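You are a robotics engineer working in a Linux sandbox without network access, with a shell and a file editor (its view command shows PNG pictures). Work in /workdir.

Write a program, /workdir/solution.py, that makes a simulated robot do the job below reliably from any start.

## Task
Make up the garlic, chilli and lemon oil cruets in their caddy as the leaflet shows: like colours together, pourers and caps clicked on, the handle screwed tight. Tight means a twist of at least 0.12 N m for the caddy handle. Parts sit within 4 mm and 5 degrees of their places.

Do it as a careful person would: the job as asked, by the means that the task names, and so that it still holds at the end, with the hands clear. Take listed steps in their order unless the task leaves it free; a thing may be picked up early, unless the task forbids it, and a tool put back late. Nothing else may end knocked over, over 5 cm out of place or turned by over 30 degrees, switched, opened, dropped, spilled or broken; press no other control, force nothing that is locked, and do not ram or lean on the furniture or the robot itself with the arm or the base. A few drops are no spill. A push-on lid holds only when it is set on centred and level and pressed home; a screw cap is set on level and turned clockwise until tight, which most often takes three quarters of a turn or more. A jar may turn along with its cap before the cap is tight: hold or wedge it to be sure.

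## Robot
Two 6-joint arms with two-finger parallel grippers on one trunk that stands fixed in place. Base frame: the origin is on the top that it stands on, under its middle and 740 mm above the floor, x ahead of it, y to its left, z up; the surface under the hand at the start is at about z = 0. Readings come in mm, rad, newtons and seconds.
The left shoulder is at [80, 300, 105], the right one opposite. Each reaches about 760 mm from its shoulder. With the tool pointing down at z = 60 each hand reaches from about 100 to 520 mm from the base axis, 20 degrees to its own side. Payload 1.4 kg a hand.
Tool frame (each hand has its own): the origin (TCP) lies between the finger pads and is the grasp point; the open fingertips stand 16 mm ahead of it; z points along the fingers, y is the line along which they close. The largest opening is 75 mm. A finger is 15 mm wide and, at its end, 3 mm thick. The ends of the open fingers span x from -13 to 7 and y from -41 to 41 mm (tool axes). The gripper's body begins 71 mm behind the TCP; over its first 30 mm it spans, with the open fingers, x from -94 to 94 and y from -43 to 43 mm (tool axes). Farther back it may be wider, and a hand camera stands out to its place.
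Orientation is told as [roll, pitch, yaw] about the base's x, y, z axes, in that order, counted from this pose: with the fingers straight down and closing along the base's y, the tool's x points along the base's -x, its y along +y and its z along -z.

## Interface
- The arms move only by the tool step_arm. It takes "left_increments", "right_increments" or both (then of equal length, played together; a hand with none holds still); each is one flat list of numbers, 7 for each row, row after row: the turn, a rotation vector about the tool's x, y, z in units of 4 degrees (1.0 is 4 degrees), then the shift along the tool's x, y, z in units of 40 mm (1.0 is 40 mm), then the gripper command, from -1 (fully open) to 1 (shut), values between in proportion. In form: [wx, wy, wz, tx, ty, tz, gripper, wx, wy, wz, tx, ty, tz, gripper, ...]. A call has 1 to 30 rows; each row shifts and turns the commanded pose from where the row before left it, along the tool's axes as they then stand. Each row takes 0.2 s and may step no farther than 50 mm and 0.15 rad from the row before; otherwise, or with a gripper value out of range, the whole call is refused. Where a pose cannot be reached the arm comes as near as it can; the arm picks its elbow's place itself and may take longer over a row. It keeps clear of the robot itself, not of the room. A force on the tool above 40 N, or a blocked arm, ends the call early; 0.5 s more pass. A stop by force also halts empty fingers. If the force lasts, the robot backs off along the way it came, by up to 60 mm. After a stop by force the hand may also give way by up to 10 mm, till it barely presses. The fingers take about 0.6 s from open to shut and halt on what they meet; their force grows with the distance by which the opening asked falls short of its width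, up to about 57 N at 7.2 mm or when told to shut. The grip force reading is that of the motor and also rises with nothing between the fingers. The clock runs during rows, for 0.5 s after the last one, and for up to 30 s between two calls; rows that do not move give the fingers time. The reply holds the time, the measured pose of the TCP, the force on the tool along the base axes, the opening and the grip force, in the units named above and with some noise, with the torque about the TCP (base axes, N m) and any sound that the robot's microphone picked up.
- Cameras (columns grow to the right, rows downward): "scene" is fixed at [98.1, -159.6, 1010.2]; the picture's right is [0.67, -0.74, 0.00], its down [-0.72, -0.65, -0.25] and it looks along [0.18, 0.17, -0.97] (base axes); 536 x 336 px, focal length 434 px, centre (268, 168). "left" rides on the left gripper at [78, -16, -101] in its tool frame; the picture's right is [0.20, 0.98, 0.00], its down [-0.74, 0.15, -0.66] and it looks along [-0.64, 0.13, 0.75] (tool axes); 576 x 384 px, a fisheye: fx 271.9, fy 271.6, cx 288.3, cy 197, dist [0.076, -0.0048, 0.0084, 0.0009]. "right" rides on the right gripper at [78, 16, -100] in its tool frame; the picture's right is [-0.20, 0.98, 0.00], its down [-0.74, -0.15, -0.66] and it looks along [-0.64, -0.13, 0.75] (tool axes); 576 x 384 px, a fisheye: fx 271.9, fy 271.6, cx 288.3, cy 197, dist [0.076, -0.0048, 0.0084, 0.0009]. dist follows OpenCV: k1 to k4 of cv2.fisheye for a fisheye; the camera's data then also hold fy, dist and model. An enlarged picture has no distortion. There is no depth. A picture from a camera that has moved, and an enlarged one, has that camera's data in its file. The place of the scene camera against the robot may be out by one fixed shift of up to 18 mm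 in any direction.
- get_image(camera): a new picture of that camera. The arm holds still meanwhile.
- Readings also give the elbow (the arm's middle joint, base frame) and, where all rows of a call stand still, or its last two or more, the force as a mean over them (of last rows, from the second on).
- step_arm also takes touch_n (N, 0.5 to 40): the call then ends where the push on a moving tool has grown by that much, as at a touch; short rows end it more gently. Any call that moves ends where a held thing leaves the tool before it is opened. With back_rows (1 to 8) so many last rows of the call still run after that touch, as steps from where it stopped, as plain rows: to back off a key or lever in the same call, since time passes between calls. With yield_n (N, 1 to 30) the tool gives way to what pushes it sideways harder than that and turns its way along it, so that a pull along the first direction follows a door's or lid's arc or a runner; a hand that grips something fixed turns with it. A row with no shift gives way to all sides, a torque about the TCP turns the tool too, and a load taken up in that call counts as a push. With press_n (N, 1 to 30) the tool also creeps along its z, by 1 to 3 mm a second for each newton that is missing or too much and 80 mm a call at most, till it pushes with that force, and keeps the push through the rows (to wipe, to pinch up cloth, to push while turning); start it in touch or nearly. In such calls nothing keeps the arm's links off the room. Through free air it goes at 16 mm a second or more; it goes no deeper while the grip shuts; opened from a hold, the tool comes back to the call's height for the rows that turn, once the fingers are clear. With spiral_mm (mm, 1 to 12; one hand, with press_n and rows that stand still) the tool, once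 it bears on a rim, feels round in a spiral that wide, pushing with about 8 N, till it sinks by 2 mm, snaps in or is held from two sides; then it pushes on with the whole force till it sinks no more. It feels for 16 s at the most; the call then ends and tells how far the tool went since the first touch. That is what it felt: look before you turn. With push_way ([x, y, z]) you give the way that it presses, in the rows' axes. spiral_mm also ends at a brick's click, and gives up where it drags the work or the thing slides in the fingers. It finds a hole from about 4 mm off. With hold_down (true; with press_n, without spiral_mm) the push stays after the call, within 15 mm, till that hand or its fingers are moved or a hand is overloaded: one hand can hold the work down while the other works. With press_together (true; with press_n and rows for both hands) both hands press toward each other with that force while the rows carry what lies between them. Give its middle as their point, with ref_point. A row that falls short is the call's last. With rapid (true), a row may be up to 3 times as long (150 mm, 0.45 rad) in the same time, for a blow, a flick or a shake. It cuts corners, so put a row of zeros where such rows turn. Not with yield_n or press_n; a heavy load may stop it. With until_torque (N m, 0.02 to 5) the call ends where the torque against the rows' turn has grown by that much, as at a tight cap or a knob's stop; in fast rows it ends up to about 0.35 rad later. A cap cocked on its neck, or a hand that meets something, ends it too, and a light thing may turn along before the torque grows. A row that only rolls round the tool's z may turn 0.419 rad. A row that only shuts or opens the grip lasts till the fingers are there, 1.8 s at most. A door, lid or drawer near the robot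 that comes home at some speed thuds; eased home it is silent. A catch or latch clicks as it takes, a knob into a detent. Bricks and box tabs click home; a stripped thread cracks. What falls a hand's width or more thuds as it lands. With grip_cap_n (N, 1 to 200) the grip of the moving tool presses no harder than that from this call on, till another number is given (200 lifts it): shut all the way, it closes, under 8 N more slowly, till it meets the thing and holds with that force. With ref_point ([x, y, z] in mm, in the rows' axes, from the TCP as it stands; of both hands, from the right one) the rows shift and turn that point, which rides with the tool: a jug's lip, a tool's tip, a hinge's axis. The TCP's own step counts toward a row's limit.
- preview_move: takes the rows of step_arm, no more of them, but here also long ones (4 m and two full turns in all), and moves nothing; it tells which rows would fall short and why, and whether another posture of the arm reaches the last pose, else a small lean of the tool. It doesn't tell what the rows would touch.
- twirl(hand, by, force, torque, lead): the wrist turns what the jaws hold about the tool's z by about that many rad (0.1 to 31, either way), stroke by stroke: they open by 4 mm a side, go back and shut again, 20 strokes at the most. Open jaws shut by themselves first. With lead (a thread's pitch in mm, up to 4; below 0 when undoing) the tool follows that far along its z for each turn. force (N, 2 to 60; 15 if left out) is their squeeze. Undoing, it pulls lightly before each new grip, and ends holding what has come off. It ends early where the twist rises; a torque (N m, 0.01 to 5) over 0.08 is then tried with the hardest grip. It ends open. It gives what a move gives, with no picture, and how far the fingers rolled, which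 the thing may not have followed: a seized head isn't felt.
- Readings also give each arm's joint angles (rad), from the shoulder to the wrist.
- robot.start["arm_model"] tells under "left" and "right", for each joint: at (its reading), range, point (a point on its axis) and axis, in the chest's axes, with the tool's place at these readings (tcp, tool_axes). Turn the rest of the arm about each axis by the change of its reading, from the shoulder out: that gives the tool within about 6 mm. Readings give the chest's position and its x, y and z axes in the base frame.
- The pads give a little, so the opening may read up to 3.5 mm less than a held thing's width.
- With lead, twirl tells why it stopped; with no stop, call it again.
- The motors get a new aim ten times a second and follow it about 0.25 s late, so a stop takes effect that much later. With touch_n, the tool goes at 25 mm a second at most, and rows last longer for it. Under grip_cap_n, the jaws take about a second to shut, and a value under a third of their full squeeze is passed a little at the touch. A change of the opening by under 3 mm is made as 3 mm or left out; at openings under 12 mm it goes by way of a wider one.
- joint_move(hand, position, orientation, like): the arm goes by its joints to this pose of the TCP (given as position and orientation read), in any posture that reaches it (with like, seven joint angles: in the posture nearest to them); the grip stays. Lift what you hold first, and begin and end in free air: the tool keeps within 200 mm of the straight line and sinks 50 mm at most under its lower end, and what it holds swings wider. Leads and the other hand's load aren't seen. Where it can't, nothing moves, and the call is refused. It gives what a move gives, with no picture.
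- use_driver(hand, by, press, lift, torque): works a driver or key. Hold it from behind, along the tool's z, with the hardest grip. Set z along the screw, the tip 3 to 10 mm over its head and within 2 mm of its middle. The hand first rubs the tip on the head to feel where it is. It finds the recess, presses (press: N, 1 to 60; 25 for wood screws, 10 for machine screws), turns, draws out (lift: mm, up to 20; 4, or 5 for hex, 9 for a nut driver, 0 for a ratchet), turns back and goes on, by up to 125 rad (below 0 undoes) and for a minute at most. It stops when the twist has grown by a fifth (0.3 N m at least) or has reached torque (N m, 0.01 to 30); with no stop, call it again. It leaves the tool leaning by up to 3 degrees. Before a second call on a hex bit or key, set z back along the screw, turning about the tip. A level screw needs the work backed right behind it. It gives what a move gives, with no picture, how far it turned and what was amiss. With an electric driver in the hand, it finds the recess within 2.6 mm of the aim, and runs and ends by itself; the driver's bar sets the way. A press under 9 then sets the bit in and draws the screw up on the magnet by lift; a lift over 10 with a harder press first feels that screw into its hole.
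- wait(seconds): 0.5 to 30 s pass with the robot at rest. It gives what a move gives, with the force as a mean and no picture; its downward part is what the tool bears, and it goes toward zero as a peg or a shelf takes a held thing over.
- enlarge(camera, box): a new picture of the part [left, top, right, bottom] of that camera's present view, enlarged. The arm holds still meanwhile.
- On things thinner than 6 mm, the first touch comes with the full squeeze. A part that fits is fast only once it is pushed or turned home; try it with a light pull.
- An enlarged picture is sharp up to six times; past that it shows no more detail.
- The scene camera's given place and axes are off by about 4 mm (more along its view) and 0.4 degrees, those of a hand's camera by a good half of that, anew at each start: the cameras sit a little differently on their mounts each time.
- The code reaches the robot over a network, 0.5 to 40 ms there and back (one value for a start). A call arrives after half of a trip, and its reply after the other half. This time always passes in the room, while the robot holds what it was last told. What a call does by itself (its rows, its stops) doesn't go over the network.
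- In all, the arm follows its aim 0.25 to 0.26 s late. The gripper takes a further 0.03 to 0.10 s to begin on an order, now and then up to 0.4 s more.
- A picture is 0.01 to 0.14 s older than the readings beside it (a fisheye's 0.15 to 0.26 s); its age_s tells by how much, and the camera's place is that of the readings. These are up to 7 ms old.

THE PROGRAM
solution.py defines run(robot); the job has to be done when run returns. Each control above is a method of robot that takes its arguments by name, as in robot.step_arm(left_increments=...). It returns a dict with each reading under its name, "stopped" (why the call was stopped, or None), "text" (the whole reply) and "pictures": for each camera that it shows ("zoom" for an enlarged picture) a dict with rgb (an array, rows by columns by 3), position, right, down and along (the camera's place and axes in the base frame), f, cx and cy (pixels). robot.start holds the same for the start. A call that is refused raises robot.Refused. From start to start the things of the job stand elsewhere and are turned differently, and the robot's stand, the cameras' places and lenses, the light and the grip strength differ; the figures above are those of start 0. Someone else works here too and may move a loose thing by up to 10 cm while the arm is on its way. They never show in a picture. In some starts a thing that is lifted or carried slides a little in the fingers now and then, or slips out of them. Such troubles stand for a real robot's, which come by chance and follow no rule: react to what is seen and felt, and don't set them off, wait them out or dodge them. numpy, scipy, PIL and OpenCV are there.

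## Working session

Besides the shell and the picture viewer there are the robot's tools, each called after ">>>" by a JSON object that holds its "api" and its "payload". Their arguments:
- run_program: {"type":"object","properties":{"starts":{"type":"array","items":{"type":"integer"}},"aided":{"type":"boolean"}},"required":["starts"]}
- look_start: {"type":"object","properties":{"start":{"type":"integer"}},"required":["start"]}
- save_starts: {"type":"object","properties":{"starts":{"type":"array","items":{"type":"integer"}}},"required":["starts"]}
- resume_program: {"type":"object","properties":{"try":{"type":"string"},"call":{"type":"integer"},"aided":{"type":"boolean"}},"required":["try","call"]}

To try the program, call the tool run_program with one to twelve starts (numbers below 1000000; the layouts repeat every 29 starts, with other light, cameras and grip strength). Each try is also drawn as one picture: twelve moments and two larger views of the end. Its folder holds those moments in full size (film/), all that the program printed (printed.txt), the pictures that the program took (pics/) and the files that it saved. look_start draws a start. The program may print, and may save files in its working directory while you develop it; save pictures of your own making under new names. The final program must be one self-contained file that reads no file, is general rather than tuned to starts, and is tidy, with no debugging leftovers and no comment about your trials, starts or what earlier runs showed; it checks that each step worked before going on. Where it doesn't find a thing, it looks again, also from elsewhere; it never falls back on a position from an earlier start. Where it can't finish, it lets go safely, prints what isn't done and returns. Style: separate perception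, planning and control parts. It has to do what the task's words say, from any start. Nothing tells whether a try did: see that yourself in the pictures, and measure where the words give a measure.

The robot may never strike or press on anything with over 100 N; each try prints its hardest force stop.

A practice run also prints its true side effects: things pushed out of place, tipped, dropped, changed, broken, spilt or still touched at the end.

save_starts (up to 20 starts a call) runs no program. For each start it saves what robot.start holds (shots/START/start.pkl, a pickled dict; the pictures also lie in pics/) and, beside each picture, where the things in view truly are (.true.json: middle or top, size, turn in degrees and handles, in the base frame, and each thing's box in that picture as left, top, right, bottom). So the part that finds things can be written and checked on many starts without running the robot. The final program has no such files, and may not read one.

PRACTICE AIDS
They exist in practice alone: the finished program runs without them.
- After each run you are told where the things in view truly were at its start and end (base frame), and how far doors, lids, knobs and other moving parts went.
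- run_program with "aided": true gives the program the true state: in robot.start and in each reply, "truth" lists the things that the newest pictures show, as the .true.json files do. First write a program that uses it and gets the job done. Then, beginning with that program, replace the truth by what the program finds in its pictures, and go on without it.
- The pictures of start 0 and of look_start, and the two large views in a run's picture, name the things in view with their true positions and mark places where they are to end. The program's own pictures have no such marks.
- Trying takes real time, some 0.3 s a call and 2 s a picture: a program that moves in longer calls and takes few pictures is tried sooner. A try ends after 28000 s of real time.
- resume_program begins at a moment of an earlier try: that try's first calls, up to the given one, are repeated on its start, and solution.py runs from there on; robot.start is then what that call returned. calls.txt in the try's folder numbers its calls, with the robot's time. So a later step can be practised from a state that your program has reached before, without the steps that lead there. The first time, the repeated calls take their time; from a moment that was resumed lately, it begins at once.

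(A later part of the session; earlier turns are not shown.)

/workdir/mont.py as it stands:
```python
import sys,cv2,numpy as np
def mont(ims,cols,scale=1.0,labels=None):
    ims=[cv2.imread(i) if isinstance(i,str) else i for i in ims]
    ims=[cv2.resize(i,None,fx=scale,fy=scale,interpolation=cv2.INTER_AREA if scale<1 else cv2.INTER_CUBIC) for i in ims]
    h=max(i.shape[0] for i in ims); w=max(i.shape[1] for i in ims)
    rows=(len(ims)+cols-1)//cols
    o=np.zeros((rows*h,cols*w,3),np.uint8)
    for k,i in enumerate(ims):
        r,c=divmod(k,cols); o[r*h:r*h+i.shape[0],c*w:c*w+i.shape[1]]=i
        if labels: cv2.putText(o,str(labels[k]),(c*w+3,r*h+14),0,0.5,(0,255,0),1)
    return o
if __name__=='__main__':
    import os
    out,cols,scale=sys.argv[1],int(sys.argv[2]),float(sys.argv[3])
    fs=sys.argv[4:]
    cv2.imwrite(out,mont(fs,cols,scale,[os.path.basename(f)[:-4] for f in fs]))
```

```bash
cd /workdir && cat src/g_job.py
```

```text
# ======================================================================
# The job
# ======================================================================

class Unfinished(Exception):
    """The job cannot go on."""


def around(where, radius, heights):
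    """Points that frame an upright stretch of a thing with this pose."""
    ring = [radius * level(k * math.pi / 4) for k in range(8)]
    return apply(where, [point + UP * z for point in ring for z in heights])


def around_part(part):
    return around(part.pose, width_of(part.kind) / 2 + 6, (0, height_of(part.kind)))


class Job:
    ORDER = ("cruet", "infuser", "pourer", "cap", "handle")
    NEIGHBOURS = {"caddy": (), "cruet": ("cruet", "handle"), "handle": ("cruet",),
                  "infuser": ("infuser", "pourer"), "pourer": ("infuser", "pourer"),
                  "cap": ("cap", "pourer")}
    TRIES = 24

    def __init__(self, robot):
        self.robot, self.belief = robot, Belief(robot.start)
        self.planner = Planner(self.belief)
        self.arms = {side: Arm(robot, self.belief, side) for side in SIDES}
        self.parked = set()
        self.sightings = {part: 0 for part in self.belief.parts.values()}
        self.finger_looks = {side: 0 for side in SIDES}
        self.rests = None
        self.misfits = 0
        self.screwed = 0.0

    def parts_of(self, *kinds):
        return [part for kind in kinds for part in self.belief.parts.values() if part.kind == kind]

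    # ---- getting about

    def room(self, side, without=()):
        room = Room(self.belief, side, without)
        tops = [part.top for part in self.parts_of("caddy", *self.ORDER) if not part.located]
        if tops:
            room.cover_unknown(max(tops) + 4)
        return room

    def travel(self, arm, joints, opening=None):
        """Takes the arm to a posture along a free path."""
        route = self.room(arm.side).path(joints, max(opening or 0, arm.tool.opening))
        if route is None:
            raise Setback(f"the {arm.side} arm has no free path")
        self.parked.discard(arm.side)
        arm.follow(route, opening)

    def travel_to(self, arm, tool, opening=None):
        joints, _ = self.room(arm.side).joints(tool)
        if joints is None:
            raise Setback("a pose is out of reach")
        self.travel(arm, joints, opening)

    def park(self, arm):
        if arm.side not in self.parked:
            self.travel(arm, parking_joints(arm.tool.kinematics))
            self.parked.add(arm.side)

    def use(self, side):
        """The arm of this side, once the other one is out of the way."""
        self.park(self.arms[other_side(side)])
        return self.arms[side]

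    def rise(self, arm):
        """Lifts a hand straight up from where it starts, tilting it as far as the wrist needs."""
        room, start, route = self.room(arm.side), arm.tool.pose, []
        outward = level(heading_of(start[:3, 3] - room.kinematics.base))
        for height in (170, 215, 275):
            higher = shifted(start, UP * (height - start[2, 3]))
            for tilt in np.arange(0, 61, 3) * DEG:
                joints, margin = room.joints(
                    turned(higher, np.cross(outward, UP) * tilt, higher[:3, 3]))
                if margin > 4 * DEG:
                    route.append(joints)
                    break
        arm.follow(route)

    # ---- looking

    def take_in(self, view, parts=None):
        """Follows the parts (or all, the vivid ones first) in a view; gives the verdict on each."""
        if parts is None:
            parts = self.parts_of("caddy", "pourer", "infuser", "cruet", "cap", "handle", "tray")
            parts.sort(key=lambda part: part.colour <= WHITE and part.kind != "caddy")
        verdicts = {}
        for part in parts:
            verdicts[part] = view.follow(part) if part.located else HIDDEN
            self.sightings[part] += verdicts[part] == SEEN
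        return verdicts

    def likely_place(self, part):
        if part.known:
            return part.middle * [1, 1, 0]
        near = [other.middle for other in self.parts_of(*self.NEIGHBOURS[part.kind]) if other.found]
        return np.mean(near, axis=0) * [1, 1, 0] if near else None

    def chances(self, part, points):
        """How likely a part that is not found is to be at each point."""
        place = self.likely_place(part)
        if place is None:
            return np.exp(-0.5 * (((points - [300, 50, 20]) / [90, 300, 1]) ** 2).sum(axis=1))
        return np.exp(-0.5 * (np.linalg.norm(points - place, axis=1) / 90) ** 2) + 0.01

    def search(self, parts):
        """Looks from more and more places till each part has been seen twice."""
        x, y = np.meshgrid(*(np.arange(a, b, 40) for a, b in WORK_AREA.T))
        points = np.column_stack([x.ravel(), y.ravel(), np.full(x.size, 20.0)])
        unseen = {part: np.ones(len(points)) for part in parts}
        for looks in range(20):
            wanted = [part for part in parts if not part.found or self.sightings[part] < 2]
            if not wanted:
                return
            goals, weights = [points], [np.zeros(len(points))]
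            for part in wanted:
                if part.found:
                    goals.append(apply(part.pose, [0 * UP, UP * height_of(part.kind)]))
                    weights.append([0.5, 0.5])
                else:
                    chances = self.chances(part, points) * unseen[part]
                    weights[0] += chances / chances.sum()
            view = self.look_out(np.vstack(goals), np.concatenate(weights))
            self.take_stock(view, wanted, looks)
            worth = self.planner.sight_worth(view.tool, view.tool.pose, points, 400)
            for part in parts:
                unseen[part] *= 1 - 0.85 * worth
        lost = [part.name for part in parts if not part.found]
        if lost:
            raise Unfinished("not found: " + ", ".join(lost))

    def look_out(self, points, weights=None, sides=SIDES, like=None):
        """A view, by an empty hand, from where most of the weighted points are in sight."""
        weights = np.ones(len(points)) if weights is None else weights
        rooms = [self.room(side) for side in sides
                 if self.belief.held_by(self.belief.tools[side]) is None]
        for room, joints in itertools.islice(self.planner.view(rooms, points, weights, like), 12):
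            try:
                arm = self.use(room.tool.side)
                self.travel(arm, joints, MAX_OPENING)
            except Setback:
                continue
            view = arm.look()
            if self.finger_looks[arm.side] < 3:
                self.finger_looks[arm.side] += view.follow_fingers()
            return view
        raise Unfinished("there is no place to look from")

    def get_bearings(self, arm, tool, part):
        """Looks about from postures like that of a tool pose, till the arm is sure enough in it."""
        joints = arm.tool.kinematics.solve(tool)
        marks = np.array([other.middle for other in self.belief.found_parts()
                          if other.colour > WHITE or other.kind == "caddy"])
        weights = 1 / (100 + np.linalg.norm(marks - part.middle, axis=1)) ** 2
        for _ in range(4):
            if self.belief.doubt_of_reach(arm.tool, joints, part) > 3:
                self.take_in(self.look_out(marks, weights, [arm.side], joints))

    def take_stock(self, view, wanted, looks):
        """Follows all that has been found, and looks for those of the wanted that have not."""
        for part, verdict in self.take_in(view).items():
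            if part in wanted and part.found and (
                    verdict == MISSING
                    or verdict == SEEN and view.colour_shown(part) not in (PLAIN, part.colour)):
                part.found = False
            part.known |= part.found and self.sightings[part] >= 2
        for part in sorted(wanted, key=lambda part: part.colour == WHITE):
            if not part.found and self.find(view, part, looks):
                self.sightings[part] = 1

    def find(self, view, part, looks):
        """With each look the search goes wider, and asks less of a cap, which is soon imagined."""
        place, radius = self.likely_place(part), 200 + 15 * looks
        if place is None:
            if part.colour <= WHITE and part.kind != "caddy":
                return False
            place, radius = np.zeros(3), 900
        return view.find(part, place, radius, 0.73 - 0.015 * looks if part.kind == "cap" else 0)

    def lose(self, part, why):
        """Notes that a part is no longer where it was believed to be."""
        if part.parent is not None:
            self.belief.attach(part, None)
        part.found, part.seated, part.disturbed = False, False, True
        self.sightings[part] = 0
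        raise Setback(f"the {part.name} {why}")

    def survey(self):
        for arm in self.arms.values():
            picture = Picture(self.robot.start["pictures"][arm.side], arm.wood)
            self.finger_looks[arm.side] += View(self.belief, arm.tool, picture).follow_fingers()
        for arm in self.arms.values():
            self.rise(arm)
        self.search(self.parts_of("caddy", "pourer", "infuser", "cruet", "cap", "handle"))
        self.belief.place_trays()

    # ---- picking up

    def reach_for(self, part):
        """Brings the open fingers of the best hand round a part, looking on the way."""
        if part.parent is None and not (part.upright and part.kind in ("infuser", "handle")):
            self.belief.rest_on_floor(part)
        plan = self.planner.next_pick(part)
        if plan is None:
            for tool in self.belief.tools.values():
                tool.barred.clear()
            self.lose(part, "cannot be taken where it seems to be")
        arm, self.rests, part.grip = self.use(plan.side), plan.rests, plan.width
        if plan.rests is None:
            self.get_bearings(arm, plan.end, self.belief.caddy)
        self.get_bearings(arm, part.pose @ plan.grasp, part)
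        self.travel_to(arm, shifted(part.pose @ plan.grasp, UP * plan.rise), plan.opening)
        self.take_in(arm.look())
        above = arm.tool.pose
        try:
            arm.slide(self.line_up(arm, part, plan, 20))
            arm.settle(shifted(part.pose @ plan.grasp, UP * 20), within=2.0)
            short = arm.descend(self.line_up(arm, part, plan, 0))
            arm.settle(shifted(part.pose @ plan.grasp, UP * short), within=0.6)
            self.look_at_pick(arm, part, plan)
            arm.settle(shifted(part.pose @ plan.grasp, UP * short), within=0.6)
        except Setback as setback:
            if isinstance(setback, Blocked):
                arm.tool.note_failure()
            self.belief.doubt_arm(arm.tool)
            arm.lift(above[2, 3] - arm.tool.pose[2, 3])
            raise
        return arm

    def line_up(self, arm, part, plan, rise):
        """Looks, and brings the hand right over its grasp; gives the pose so high above that."""
        self.look_at_pick(arm, part, plan)
        goal = shifted(part.pose @ plan.grasp, UP * rise)
        arm.settle(shifted(goal, UP * (arm.tool.pose[2, 3] - goal[2, 3])), within=2.0)
        return goal

    def look_at_pick(self, arm, part, plan):
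        focus = around_part(part)
        if part.kind == "handle":
            focus = around(part.pose, 20, (120, height_of(part.kind)))
        view = arm.look(focus)
        verdict = self.take_in(view, [part, self.belief.tray])[part]
        unsure = part.disturbed or part.rested or not part.upright
        if part.parent is None and unsure and view.reconsider(part):
            raise Setback(f"the {part.name} lies otherwise than it seemed")
        if verdict != SEEN:
            self.lose(part, "is not where it was")
        if not self.planner.still_fits(part, plan):
            raise Setback(f"the {part.name} needs another grasp")

    def close_on(self, arm, part):
        opening = arm.set_opening(part.grip - 9)
        if not -4.5 < opening - part.grip < 0.5:
            arm.tool.note_failure()
            arm.set_opening(max(opening, part.grip) + 12)
            arm.lift(40)
            raise Setback(f"the fingers did not close on the {part.name}")

    def pick(self, part):
        arm = self.reach_for(part)
        self.close_on(arm, part)
        self.belief.grasp(part, arm.tool)
        self.misfits, part.fast = 0, False
        arm.lift(30)
        self.check_hold(part)

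    def check_hold(self, part):
        if part.held and part.parent.opening < part.grip - 6:
            self.lose(part, "slipped out of the fingers")

    # ---- putting down

    def carry(self, part):
        """Takes a held part to its seat, or to the rest that its pick was planned for.

        One that will not go on, try after try, is put down to be looked at and taken anew.
        """
        arm, handling = self.use(part.parent.side), HANDLING[part.kind]
        if self.rests is None and handling.push and self.misfits > 3:
            self.rests = self.planner.any_rests(part)
        if self.rests is None and self.is_over_seat(part):
            arm.slide(self.goal_over_seat(part, handling.clear + HOVER))
        else:
            placing = self.placing(arm, part)
            self.travel_to(arm, placing.way[-1])
            self.check_hold(part)
            self.take_in(arm.look())
            if self.rests is not None:
                return self.set_down(arm, part, placing.way[0] @ part.local)
        return self.mount_handle(arm, part) if part.kind == "handle" else self.insert(arm, part)

    def placing(self, arm, part):
        """The way to where the part is to go, or failing that to any free spot."""
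        room, grasp = self.room(arm.side), inverse(part.local)
        placing = self.planner.placing(room, part, grasp, part.grip, self.rests)
        if placing is None:
            self.rests = self.planner.any_rests(part)
            placing = self.planner.placing(room, part, grasp, part.grip, self.rests)
        if placing is None:
            raise Unfinished(f"there is no way to put the {part.name} down")
        return placing

    def set_down(self, arm, part, rest):
        arm.slide(shifted(rest @ inverse(part.local), UP * 6))
        arm.slide(rest @ inverse(part.local), step=8)
        arm.press(part.middle, 3)
        arm.set_opening(part.grip + 14)
        self.belief.let_go(part)
        arm.lift(45)
        if self.take_in(arm.look(around_part(part)), [part])[part] != SEEN:
            self.lose(part, "did not stay where it was put")

    # ---- putting in place

    def goal_over_seat(self, part, rise):
        """The tool's pose that holds the part upright, so high above its seat."""
        seat = self.belief.seat_pose(part) @ pose(UP * rise)
        return spun_like(part.pose, seat) @ inverse(part.local)

    def off_seat(self, part):
        """Where the part's foot is, from its seat."""
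        return apply(inverse(self.belief.seat_pose(part)), part.pose[:3, 3])

    def is_over_seat(self, part):
        return part.upright and norm(self.off_seat(part)[:2]) < 15

    def sits_right(self, part):
        """Whether a part is in its place; one that has to be made fast must be that."""
        off, lean = norm(self.off_seat(part)), lean_of(part.pose)
        if part.kind in ("cruet", "infuser"):
            return off < 4 and lean < 5 * DEG
        return part.fast and off < 12 and part.upright

    def supports_of(self, part):
        """What the part will rest on, from the caddy up."""
        support = self.belief.seat_of(part)[0]
        return [support] if support.kind == "caddy" else [*self.supports_of(support), support]

    def look_at_fit(self, part, eye):
        """Sees, with the camera of the arm eye, where the held part and its seat are."""
        handling, supports = HANDLING[part.kind], self.supports_of(part)
        radius = width_of(part.kind) / 2 + 6
        focus = np.vstack([around(self.belief.seat_pose(part), max(radius, 28), handling.sight),
                           around(part.pose, radius, (0, min(100, height_of(part.kind))))])
        verdicts = self.take_in(eye.look(focus), [*supports, part])
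        of_supports = [verdicts[support] for support in supports]
        if MISSING in of_supports and SEEN not in of_supports:
            self.lose(self.belief.caddy, "is not where it was")

    def watch(self, part, target, taken):
        """Turns the free hand's camera on a held part, from a new side; None if it cannot."""
        arm = self.arms[other_side(part.parent.side)]
        room, sight = self.room(arm.side), self.room(arm.side, [part, self.belief.caddy])
        for joints in itertools.islice(self.planner.close_view(room, sight, target, taken), 6):
            try:
                self.travel(arm, joints, MAX_OPENING)
            except Setback:
                continue
            taken.append(unit(arm.tool.camera.pose[:3, 3] - target))
            self.take_in(arm.look())
            return arm
        return None

    def approach(self, arm, part):
        """Comes down to just above where the fit gets close, looking on the way.

        The free hand looks too where the holding hand sees too little, or after a misfit.
        """
        handling, taken = HANDLING[part.kind], []
        mouth = apply(self.belief.seat_pose(part), UP * handling.entry)
        for height, doubt in ((handling.clear + 7, 1.0), (handling.entry + 4, 0.65)):
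            arm.settle(self.goal_over_seat(part, height), part.pose[:3, 3], 1.0)
            self.check_hold(part)
            self.belief.loosen(part, (0.15, 0.02, 0.15), (0.05, 0.3, 0.05), arm.tool.pose)
            for eye in (arm, self.arms[other_side(arm.side)])[:1 + bool(taken)]:
                self.look_at_fit(part, eye)
            while len(taken) < 3 and (self.belief.doubt_of_fit(part) > doubt
                                      or len(taken) < self.misfits):
                eye = self.watch(part, mouth, taken)
                if eye is None:
                    break
                self.look_at_fit(part, eye)
        self.use(arm.side)
        arm.settle(self.goal_over_seat(part, handling.entry + 2), part.pose[:3, 3], 0.5)

    def lower(self, arm, part, to):
        """Lowers a part in small steps, keeping it centred, till it is there or rests."""
        entry, aim = HANDLING[part.kind].entry, self.off_seat(part)[2]
        while aim > to:
            aim = max(to, aim - (3.5 if aim > entry - 9 else 14))
            arm.slide(self.goal_over_seat(part, aim), step=8)
            before = self.off_seat(part)[2]
            if before > aim + 2.5:
                arm.press(part.middle, 6)
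                aim = self.off_seat(part)[2]
                if aim > before - 1.5:
                    break
        if self.off_seat(part)[2] > 0.65 * entry:
            self.misfit(arm, part, "did not go in")

    def misfit(self, arm, part, why):
        """Notes that the part and its seat were not where they were believed to be."""
        self.misfits += 1
        self.belief.doubt_arm(arm.tool)
        self.belief.loosen(part, (1, 0.1, 1), (0.2, 2, 0.2), arm.tool.pose)
        raise Setback(f"the {part.name} {why}")

    def insert(self, arm, part):
        push, clicks = HANDLING[part.kind].push, arm.clicks
        self.approach(arm, part)
        self.lower(arm, part, 0.5 if push else -2)
        if push and arm.clicks == clicks:
            arm.press(part.middle, push)
        if push and arm.clicks == clicks:
            self.misfit(arm, part, "did not click")
        part.fast = push > 0
        self.belief.let_drift(arm.tool, 0.5)
        self.belief.loosen(self.belief.caddy, (0.3, 0.3, 0), (0, 0, 0.3))
        self.release(arm, part)
        self.confirm(arm, part)

    def release(self, arm, part, height=0.0):
        """Lets go of a part that is so high above its seat, and takes the hand away."""
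        support, local = self.belief.seat_of(part)
        arm.set_opening(part.grip + 12)
        local = spun_like(inverse(support.pose) @ part.pose, shifted(local, UP * height))
        self.belief.put(part, support, local)
        loose = 0.8 if part.kind in ("cruet", "infuser") else 0.2
        self.belief.loosen(part, (loose, loose, 2 * loose), (loose, loose, 0))
        arm.lift(25)

    def confirm(self, arm, part):
        """Checks by eye that a part sits in its place, from other sides too if need be."""
        handling, parts = HANDLING[part.kind], [*self.supports_of(part), part]
        focus = around(part.pose, 35, (min(handling.sight), height_of(part.kind)))
        verdict = self.take_in(arm.look(focus), parts)[part]
        for _ in range(3):
            if verdict != SEEN:
                verdict = self.take_in(self.look_out(focus), parts)[part]
        if verdict != SEEN:
            self.lose(part, "is not seen in its place")
        if not self.sits_right(part):
            raise Setback(f"the {part.name} does not sit right")
        part.seated = True

    # ---- the handle

    def mount_handle(self, arm, part):
        """Brings the handle in between the cruets and starts it on the stud's thread."""
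        if not self.is_over_seat(part):
            self.watch(part, apply(part.pose, UP * 10), [])
            self.use(arm.side)
            arm.slide(self.goal_over_seat(part, HANDLING[part.kind].clear + HOVER), step=15)
        stud = apply(self.belief.caddy.pose, UP * STUD_TOP)
        back, forth = self.planner.stroke(self.room(arm.side), self.goal_over_seat(part, 10), stud)
        arm.swing(stud, back)
        self.approach(arm, part)
        self.lower(arm, part, 1)
        arm.swing(part.middle, -back - forth, push=4)
        height = arm.tool.pose[2, 3]
        arm.lift(7)
        if arm.tool.pose[2, 3] > height + 3:
            self.misfit(arm, part, "has not caught its thread")
        arm.lift(-7)
        self.screwed, part.fast = back + forth, True
        self.release(arm, part, THREAD_LENGTH)

    def tighten(self, part):
        """Screws the handle down, stroke by stroke, till it holds back hard."""
        arm, knob = self.reach_for(part), apply(part.pose, head_of(part.kind))
        back, forth = self.planner.stroke(self.room(arm.side, [part]), arm.tool.pose, knob)
        start, begun = turned(arm.tool.pose, UP * back, knob), self.screwed
        turns_in_thread, free = THREAD_LENGTH / THREAD_PITCH, [0.0]

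        def behind():
            return wrap(heading_of(start[:3, 1]) - heading_of(arm.tool.pose[:3, 1]))

        while self.screwed < 2 * math.pi * (turns_in_thread + 1):
            arm.swing(knob, behind())
            sunk = THREAD_PITCH * (self.screwed - begun) / (2 * math.pi)
            arm.settle(shifted(start, -UP * sunk), within=0.8)
            self.close_on(arm, part)
            stopped = arm.swing(knob, -back - forth, until_torque=TIGHT_TWIST)
            self.screwed += behind()
            twist, tight = arm.twist(), np.median(free) + TIGHT_TWIST
            if (stopped or twist > tight - TIGHT_TWIST / 2) and self.nip_up(arm, knob, tight):
                self.belief.loosen(self.belief.caddy, (2, 2, 0), (0, 0, 3))
                self.release(arm, part)
                if self.screwed < 2 * math.pi * (turns_in_thread - 1):
                    raise Unfinished("the handle jams before it is down")
                return
            free.append(twist)
            arm.set_opening(part.grip + 12)
        raise Unfinished("the handle does not get tight")

    @staticmethod
    def nip_up(arm, knob, tight):
        """Turns on by a few degrees; tells whether the twist has risen beyond tight."""
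        for _ in range(4):
            arm.swing(knob, -2 * DEG)
            if arm.twist(4) > tight:
                return True
        return False

    # ---- the whole job

    def advance(self, part):
        """Takes the next step with a part, whatever state it is in."""
        self.check_hold(part)
        self.search([each for each in (*self.supports_of(part), part) if not each.found])
        if part.held:
            self.carry(part)
        elif not self.sits_right(part):
            self.pick(part)
        else:
            self.belief.attach(part, self.belief.seat_of(part)[0])
            if part.kind == "handle":
                self.tighten(part)
            part.seated = True

    def make_up(self, part):
        for _ in range(self.TRIES):
            if part.seated:
                return
            try:
                self.advance(part)
            except Setback as setback:
                print("Trying again:", setback)
        if not part.seated:
            raise Unfinished(f"the {part.name} will not go to its place")

    def inspect(self):
        """Looks the caddy over from several sides; tells whether nothing has left its place."""
        unseen, misses = self.parts_of("cruet", "pourer", "cap", "handle"), Counter()
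        for _ in range(4):
            if unseen:
                verdicts = self.take_in(self.look_out(np.array([part.middle for part in unseen])))
                unseen = [part for part in unseen if verdicts[part] != SEEN]
                misses.update(part for part in unseen if verdicts[part] == MISSING)
        gone = [part for part in unseen if misses[part] >= 3]
        for part in gone:
            with suppress(Setback):
                self.lose(part, "has left its place")
        return not gone

    def run(self):
        self.survey()
        for _ in range(3):
            for part in self.parts_of(*self.ORDER):
                self.make_up(part)
            if self.inspect():
                return
        raise Unfinished("parts do not stay in their places")

    def clear_hands(self):
        """Puts down whatever is still held, and takes both arms out of the way."""
        for arm in self.arms.values():
            part = self.belief.held_by(arm.tool)
            for _ in range(4):
                if part is not None and part.held:
                    with suppress(Setback, Unfinished):
                        self.rests = self.planner.any_rests(part)
                        self.carry(part)
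            if part is not None and part.held:
                self.belief.attach(part, None)
            with suppress(Setback):
                arm.set_opening(max(arm.asked, arm.tool.opening + 12))
                self.park(arm)


def run(robot):
    job = Job(robot)
    try:
        job.run()
    except (Unfinished, Setback) as why:
        left = [part.name for part in job.parts_of(*job.ORDER) if not part.seated]
        print(f"Stopped, since {why}. Not done:", ", ".join(left))
    job.clear_hands()
```

```bash
cd /workdir && cat src/d_eyes.py
```

```text
# ======================================================================
# Perception: following and finding the parts in pictures
# ======================================================================

SEEN, HIDDEN, MISSING = "seen", "hidden", "missing"
WORK_AREA = np.array([(90.0, -640.0), (480.0, 560.0)])
SCAN_STEP = 3.0
NUDGES = np.array(list(itertools.product((-3, 0, 3), (-3, 0, 3), (0,))))
# Doubts of a guessed pose: of its height (mm), its lean and its heading (degrees).
STANDING, TURNED, SETTLED, FALLEN = (0.3, 0.2, 0), (0.3, 0.2, 20), (2, 3, 10), (6, 12, 12)


class Sighting(namedtuple("Sighting", "fit share rates breadth")):
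    """A part's fit, the share of it in sight, its rates, and how widely it was sought."""

    @property
    def merit(self):
        return self.fit.matched - 0.003 * self.fit.surprise

    @property
    def convinces(self):
        """The wider the search, the more of the part has to match."""
        wide = ramp(self.breadth, 1, 4)
        return (self.fit.matched > 0.5 + 0.15 * wide and self.share > 0.15 + 0.15 * wide
                and self.fit.surprise < 25)

    @property
    def is_plain(self):
        """Whether it would do for a thing that shows only a few straight edges."""
        return self.merit > 0.85 and self.share > 0.55

    @property
    def identifies(self):
        """Whether it would do for a part that might be anywhere."""
        return self.merit > 0.63 and self.fit.tinted > 0.35 and self.share > 0.5

    @property
    def likeness(self):
        return self.merit * min(1, self.fit.tinted + 0.3) * self.share ** 0.25


class View:
    """A picture of a hand's camera, held against the belief."""

    def __init__(self, belief, tool, picture):
        self.belief, self.tool, self.picture = belief, tool, picture

    # ---- what should be in sight

    def in_sight(self, points, skip=None):
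        """Which points (camera frame) are in the picture and behind no thing but skip."""
        camera = self.tool.camera
        clear = self.picture.holds(self.picture.project(points)) & (points[:, 2] > 10)
        rays, camera_pose = unit(points), camera.pose
        for tool in self.belief.tools.values():
            into = inverse(tool.pose) @ camera_pose
            clear[clear] = ~gripper_hides(tool.opening, into[:3, 3], apply(into, points[clear]))
        for other in self.belief.found_parts():
            if other is skip or other.kind == "tray":
                continue
            middle = apply(inverse(camera_pose), other.middle)
            size = math.hypot(height_of(other.kind), width_of(other.kind)) / 2
            near = clear & (middle @ middle - (rays @ middle) ** 2 < size ** 2)
            if near.any():
                into = inverse(other.pose) @ camera_pose
                clear[near] = ~thing_hides(other.kind, into[:3, 3], apply(into, points[near]), 0.3)
        return clear

    def outline(self, part, seen_pose):
        """The part's outline that is in sight, and what share of the whole that is."""
        eye = inverse(seen_pose)[:3, 3]
        spacing = np.clip(3 * norm(eye) / self.picture.focal[0],
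                          *np.array([0.04, 0.15]) * width_of(part.kind))
        whole = own_outline(part.kind, part.colour, eye, spacing)
        outline = subset(whole, self.in_sight(apply(seen_pose, whole.points), part))
        return outline, outline.trust.sum() / whole.trust.sum()

    def colour_shown(self, part, seen_pose=None):
        """The colour of what is taken for a part; PLAIN if too little of that faces the camera."""
        if part.colour == PLAIN:
            return PLAIN
        if seen_pose is None:
            seen_pose = inverse(self.tool.camera.pose) @ part.pose
        points, normals, areas = coloured_faces(part.kind)
        eye, seen = inverse(seen_pose)[:3, 3], apply(seen_pose, points)
        areas = areas * ((unit(eye - points) * normals).sum(axis=1) > 0.4)
        areas *= self.in_sight(seen, part) & ~thing_hides(part.kind, eye, points, 1.5)
        if areas.sum() < 0.08:
            return PLAIN
        tints = areas @ sample(self.picture.maps(0.7)[0], self.picture.project(seen)[None])[0]
        vivid = max((RED, YELLOW), key=lambda colour: tints[colour])
        return vivid if tints[vivid] > 0.3 * areas.sum() else WHITE

    def bore_shown(self, part, seen_pose):
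        """How plainly a cap shows its bore, from -1 to 1; 0 if that should not be in sight."""
        facing = unit(inverse(seen_pose)[:3, 3])[2] < -0.3
        rings = [radius * level(angle) for radius in np.arange(2.4, 4.9, 0.6)
                 for angle in np.arange(0, 360, 4) * DEG]
        seen = apply(seen_pose, rings)
        if (part.kind != "cap" or not facing or self.in_sight(seen, part).mean() < 0.8
                or norm(self.picture.pixel_rates(seen[:1])) < 5):
            return 0.0
        shades = sample(self.picture.image, self.picture.project(seen)[None]).reshape(5, 10, -1)
        contrasts = np.ptp(np.log(shades.mean(axis=2) + 6), axis=0)
        return 2 * ramp(np.percentile(contrasts, 30), 0.14, 0.3) - 1

    def likeness(self, part, sighting):
        """Seen end on, the two ends of a cap differ by little but its bore."""
        return sighting.likeness + 0.2 * self.bore_shown(part, sighting.fit.pose)

    # ---- following

    def fit(self, part, search=True):
        """Draws the part's outline onto the picture, near where it is believed to be."""
        seen_pose, rates = self.belief.relation(part, self.tool.camera)
        spread = self.belief.spread(rates)
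        outline, share = self.outline(part, seen_pose)
        if share < 0.15 or len(outline.points) < 14:
            return None
        starts, slack, breadth = [seen_pose], SCAN_STEP + 2, 0.0
        if search:
            starts, slack, breadth = likely_starts(self.picture, seen_pose, outline, spread)
        sightings = [self.fit_from(part, seen_pose, spread, start, slack) for start in starts]
        sightings = [Sighting(*each, rates, breadth) for each in sightings if each]
        return max(sightings, key=lambda each: each.merit, default=None)

    def fit_from(self, part, seen_pose, spread, start, slack):
        """The fit that a search from the pose start ends in, and the share of it in sight."""
        for _ in range(3):
            outline, share = self.outline(part, start)
            if share < 0.15 or len(outline.points) < 14:
                return None
            fit = fit_outline(self.picture, seen_pose, outline, spread, start, slack)
            moved = apply(fit.pose, outline.points) - apply(start, outline.points)
            if np.abs(moved).max() < 1.5:
                break
            start, slack = fit.pose, 1.5
        return fit, share

    def follow(self, part):
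        """Corrects the belief by the part's look; tells whether it was seen, hidden or missing."""
        sighting = self.fit(part)
        if sighting is None:
            return HIDDEN
        if sighting.merit < 0.7:
            before = self.belief.covariance.copy()
            self.doubt(part)
            wider = self.fit(part)
            if (wider and (wider.is_plain if part.kind == "tray" else wider.convinces)
                    and (wider.merit > sighting.merit + 0.1 or not sighting.convinces)):
                sighting = wider
            else:
                self.belief.covariance = before
        if not sighting.convinces:
            return MISSING if sighting.share > 0.4 and sighting.merit < 0.5 else HIDDEN
        self.belief.learn(sighting.rates, sighting.fit.information, sighting.fit.pull)
        return SEEN

    def doubt(self, part):
        """Allows that the part has been nudged, or has slid in the fingers."""
        if part.seated:
            self.doubt(part.parent)
        elif part.held:
            pinch = self.belief.tools[part.parent.side].pose @ pose(UP * 8)
            self.belief.loosen(part, (4, 0.2, 4), (0.5, 6, 0.5), pinch)
        elif part.parent is not None:
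            self.belief.loosen(part, (1.5, 1.5, 3), (2, 2, 0))
        elif part.kind in ("infuser", "handle") and part.upright:
            self.belief.loosen(part, (4, 4, 0.5), (3, 3, 0))
        elif part.upright:
            self.belief.loosen(part, (5, 5, 0), (0, 0, 4))
        else:
            self.belief.loosen(part, (5, 5, 1), (1, 1, 4), pose(part.middle))

    def follow_fingers(self):
        """Corrects the camera's mount by the look of the fingers."""
        seen_pose, rates = self.belief.relation(self.tool, self.tool.camera)
        spread, outline = self.belief.spread(rates), finger_outline(self.tool.opening)
        starts, slack, _ = likely_starts(self.picture, seen_pose, outline, spread)
        fit = fit_outline(self.picture, seen_pose, outline, spread, starts[0], slack)
        if fit.matched > 0.7 and fit.surprise < 25:
            self.belief.learn(rates, fit.information, fit.pull)
            return True
        return False

    # ---- finding

    def spots(self, around, radius):
        """A grid of points of the table within radius of a place."""
        low = np.maximum(around[:2] - radius, WORK_AREA[0] - 60)
        high = np.minimum(around[:2] + radius, WORK_AREA[1] + [0, 60])
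        x, y = np.meshgrid(*(np.arange(a, b, SCAN_STEP) for a, b in zip(low, high)))
        spots = np.column_stack([x.ravel(), y.ravel(), np.zeros(x.size)])
        return spots[np.hypot(*(spots - around)[:, :2].T) < radius]

    def promising(self, kind, colour, rest, spots):
        """Which shifts of the pose rest put a thing's coloured piece on its colour."""
        lathe, to_camera = SHAPES[kind][0], inverse(self.tool.camera.pose)
        radius, height = 0.85 * lathe.profile[:, 0].max(), np.median(lathe.profile[:, 1])
        probes = np.array([radius * level(k * math.pi / 4) + UP * height for k in range(8)])
        points = apply(to_camera @ rest, probes) + (spots @ to_camera[:3, :3].T)[:, None]
        uv = self.picture.project(points)
        inside = (self.picture.holds(uv) & (points[..., 2] > 10)).sum(axis=1) >= 5
        if colour == PLAIN or not inside.any():
            return inside
        tints = self.picture.maps(1.4)[0]
        values = np.concatenate([sample(tints, chunk)[..., colour]
                                 for chunk in np.array_split(uv[inside], 1 + len(uv) // 30000)])
        inside[inside] = np.sort(values, axis=1)[:, -4:].mean(axis=1) > 0.4
        return inside

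    def scan(self, kind, colour, rest, spots, pieces=None):
        """The best few matches of a thing in the pose rest, shifted to each spot: (score, pose)."""
        spots = spots[self.promising(kind, colour, rest, spots)]
        to_camera, scores = inverse(self.tool.camera.pose), np.zeros(len(spots))
        tiles = np.floor(spots[:, :2] / 60) @ [1000, 1]
        for tile in np.unique(tiles):
            chosen = tiles == tile
            middle = spots[chosen].mean(axis=0)
            seen_pose = to_camera @ shifted(rest, middle)
            outline = own_outline(kind, colour, inverse(seen_pose)[:3, 3], 2.5, pieces)
            outline = subset(outline, slice(None, None, 1 + len(outline.points) // 70))
            scores[chosen] = shift_scores(self.picture, seen_pose, outline,
                                          (spots[chosen] - middle) @ to_camera[:3, :3].T, SCAN_STEP)
        best = []
        while len(best) < 4 and len(scores) and scores.max() > 0.2:
            spot = spots[scores.argmax()]
            best.append((scores.max(), shifted(rest, spot)))
            scores[np.linalg.norm(spots - spot, axis=1) < 12] = 0
        return best

    def caddy_guesses(self, spots):
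        """Poses of the caddy: a vivid ring is found first, then the turn about that ring."""
        to_camera, guesses = inverse(self.tool.camera.pose), []
        for colour in (RED, YELLOW):
            for _, ring in self.scan("ring", colour, pose(UP * CADDY_FLOOR), spots)[:2]:
                for turn in np.arange(0, 360, 6) * DEG:
                    guess = ring @ pose(rotation=rot(UP * turn)) @ pose(-ring_place(colour))
                    seen_pose = to_camera @ guess
                    outline = joined([lathe_outline(lathe, inverse(seen_pose)[:3, 3], 8)
                                      for lathe in SHAPES["caddy"][2:]])
                    scores = shift_scores(self.picture, seen_pose, outline,
                                          NUDGES @ to_camera[:3, :3].T, 5)
                    guesses.append((scores.max(), shifted(guess, NUDGES[scores.argmax()])))
        return guesses

    def heads(self, part, spots):
        """The best few places for the head of a fallen part, whichever way it points."""
        kind, matches, heads = part.kind, [], []
        for heading, lean in directions(36, not part.disturbed):
            rest = leaning_pose(kind, np.zeros(3), heading, lean)
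            rest = shifted(rest, apply(rest, head_of(kind)) * [-1, -1, 0])
            matches += self.scan(kind, part.colour, rest, spots, pieces=1)
        eye = self.tool.camera.pose[:3, 3]
        for _, guess in sorted(matches, key=lambda match: -match[0]):
            ray = unit(apply(guess, head_of(kind)) - eye)
            if all(norm(ray - other) > 0.04 for other in heads) and self.is_open(part, guess):
                heads.append(ray)
        return heads[:4]

    def fallen_guesses(self, part, spots):
        """Poses of a fallen part: its head is found first, then the way it points from there."""
        guesses = []
        for ray in self.heads(part, spots):
            ways = directions(80 + int(height_of(part.kind) ** 2 / 40), not part.disturbed)
            matches = [self.pointing(part, ray, heading, lean) for heading, lean in ways]
            kept = []
            for score, guess in sorted(matches, key=lambda match: -match[0]):
                if len(kept) < 6 and all(guess[:3, 2] @ other[:3, 2] < 0.96 for _, other in kept):
                    kept.append((score, guess))
            guesses += kept
        return guesses

    def pointing(self, part, ray, heading, lean):
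        """How well a part matches that points this way, with its head on a ray: (score, pose)."""
        camera, kind = self.tool.camera.pose, part.kind
        guess = leaning_pose(kind, UP * TRAY_FLOOR / 2, heading, lean)
        to_head = apply(guess, head_of(kind)) - camera[:3, 3]
        seen_pose = inverse(camera) @ shifted(guess, ray * to_head[2] / ray[2] - to_head)
        outline = own_outline(kind, part.colour, inverse(seen_pose)[:3, 3], 2 + height_of(kind) / 30)
        outline = subset(outline._replace(trust=0 * outline.trust + 1), outline.outward.any(axis=1))
        scores = shift_scores(self.picture, seen_pose, outline, NUDGES, 2.5)
        return scores.max(), camera @ shifted(seen_pose, NUDGES[scores.argmax()])

    def is_open(self, part, guess):
        """Whether what is seen at the head of a part in this pose is not the head of another."""
        eye = self.tool.camera.pose[:3, 3]
        far = eye + unit(apply(guess, head_of(part.kind)) - eye) * 2000
        for other in self.belief.found_parts():
            if other.kind in HANDLING and other.colour == part.colour != PLAIN:
                into = inverse(other.pose)
                if lathe_hides(SHAPES[other.kind][0], apply(into, eye), apply(into, [far]), 0)[0]:
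                    return False
        return True

    def has_room(self, part, guess):
        """Whether a part could be there without running into a thing that has been found."""
        things = Obstacles()
        things.add(pose(), 55, 0, 1000)
        for other in self.belief.found_parts():
            if other.kind in ("caddy", *HANDLING):
                things.add_part(other)
        core = np.array([(*apply(guess, UP * z), 0.3 * radius) for radius, foot, top in BULK[part.kind]
                         for z in np.linspace(foot, top, 5)[1:-1]])
        return things.gaps(core).min() > 0

    def suppose(self, part, guess, doubt):
        """Takes a part to be about in this pose, with a doubt of its height, lean and heading."""
        self.belief.put(part, None, guess)
        height, lean, heading = doubt
        self.belief.loosen(part, (60, 60, height), (lean, lean, heading), pose(part.middle))

    def try_out(self, part, guess, doubt):
        """The sighting of a part that is about in this pose; the belief stays as it is."""
        before = part.parent, part.local, self.belief.covariance.copy()
        self.suppose(part, guess, doubt)
        sighting = self.fit(part, search=False)
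        part.parent, part.local, self.belief.covariance = before
        return sighting

    def adopt(self, part, guess, doubt):
        """Takes a part to be about in this pose, and corrects that by its look."""
        self.suppose(part, guess, doubt)
        sighting = self.fit(part, search=False)
        self.belief.learn(sighting.rates, sighting.fit.information, sighting.fit.pull)

    def guesses(self, part, around, radius):
        """Likely poses of a part, each with its doubt, in groups from the likeliest on."""
        def best(matches, count):
            ranked = [guess for _, guess in sorted(matches, key=lambda match: -match[0])]
            return [guess for guess in ranked
                    if self.has_room(part, guess) and self.is_open(part, guess)][:count]

        spots, last = self.spots(around, radius), part.pose
        if part.kind == "caddy":
            yield [(last, TURNED)] * part.known
            yield [(guess, TURNED) for guess in best(self.caddy_guesses(spots), 5)]
            return
        yield [(last, SETTLED), (end_for_end(part.kind, last), SETTLED)] * part.known
        spots[:, 2] = TRAY_FLOOR / 2 if part.disturbed else TRAY_FLOOR
        yield [(guess, SETTLED if part.disturbed else STANDING)
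               for guess in best(self.scan(part.kind, part.colour, pose(), spots), 5)]
        if part.disturbed and self.belief.seat_of(part)[0].located:
            seat, entry = self.belief.seat_pose(part), HANDLING[part.kind].entry
            if norm((seat[:3, 3] - around)[:2]) < 40:
                yield [(shifted(seat, UP * rise), SETTLED) for rise in (0, 4, min(entry, 12))]
        if part.disturbed or part.kind == "cap":
            spots[:, 2] = 0
            yield [(guess, FALLEN if part.disturbed else SETTLED)
                   for guess in best(self.fallen_guesses(part, spots), 24)]

    def best_guess(self, part, around, radius):
        """The likeliest pose of a part within radius of a place: (likeness, pose, doubt) or None.

        A pose counts for less the farther off it is, if the part has fallen over in it,
        and if it would have to be propped up.
        """
        best = None
        for group in self.guesses(part, around, radius):
            for guess, doubt in group:
                sighting = self.try_out(part, guess, doubt)
                if not (sighting and sighting.identifies
                        and self.colour_shown(part, sighting.fit.pose) == part.colour):
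                    continue
                where = self.tool.camera.pose @ sighting.fit.pose
                off = norm((apply(where, UP * height_of(part.kind) / 2) - around)[:2])
                likeness = (self.likeness(part, sighting) - 0.04 * (lean_of(where) > 25 * DEG)
                            - 0.06 * math.sin(2 * lean_of(where)) ** 2
                            - 0.1 * (off / max(radius, 150)) ** 2)
                if best is None or likeness > best[0]:
                    best = likeness, guess, doubt
            if best and best[0] > 0.82:
                break
        return best

    def find(self, part, around, radius, least):
        """Looks for a part, of at least this likeness, near a place; tells whether it is found."""
        best = self.best_guess(part, around, radius)
        if best and best[0] > least:
            self.adopt(part, *best[1:])
            part.found = True
        return part.found

    def reconsider(self, part):
        """Takes a loose part to lie otherwise, if that matches much better; tells whether so."""
        as_is, before = self.try_out(part, part.pose, SETTLED), part.pose
        part.found = False
        best = self.best_guess(part, part.middle, 15 + height_of(part.kind) / 2)
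        part.found = True
        if not best or as_is and best[0] < self.likeness(part, as_is) + 0.05:
            return False
        self.adopt(part, *best[1:])
        return steps_in(before, spun_like(before, part.pose), 6, 15 * DEG) > 1
```

```bash
cd /workdir && python3 mont.py m.png 2 1.0 runs/031_start225/ov/046.jpg runs/031_start225/ov/047.jpg runs/031_start225/ov/050.jpg runs/031_start225/ov/051.jpg && cat lg.sh && grep -n "pic 4[3-9]\|pic 5[0-3]" runs/031_start225/log.txt | cut -c1-260
```

```text
#!/bin/bash
# lg.sh run 'from pattern' lines [grep filter]
f=$(ls -d runs/$1* | head -1)/log.txt
sed -n "/$2/,\$p" $f | grep -E "${4:-.}" | sed -E "s/\{'camera': '([lr])[a-z]*', 'box': /\1 /; s/, / /g; s/ +/ /g" | cut -c1-${W:-170} | head -$3
```

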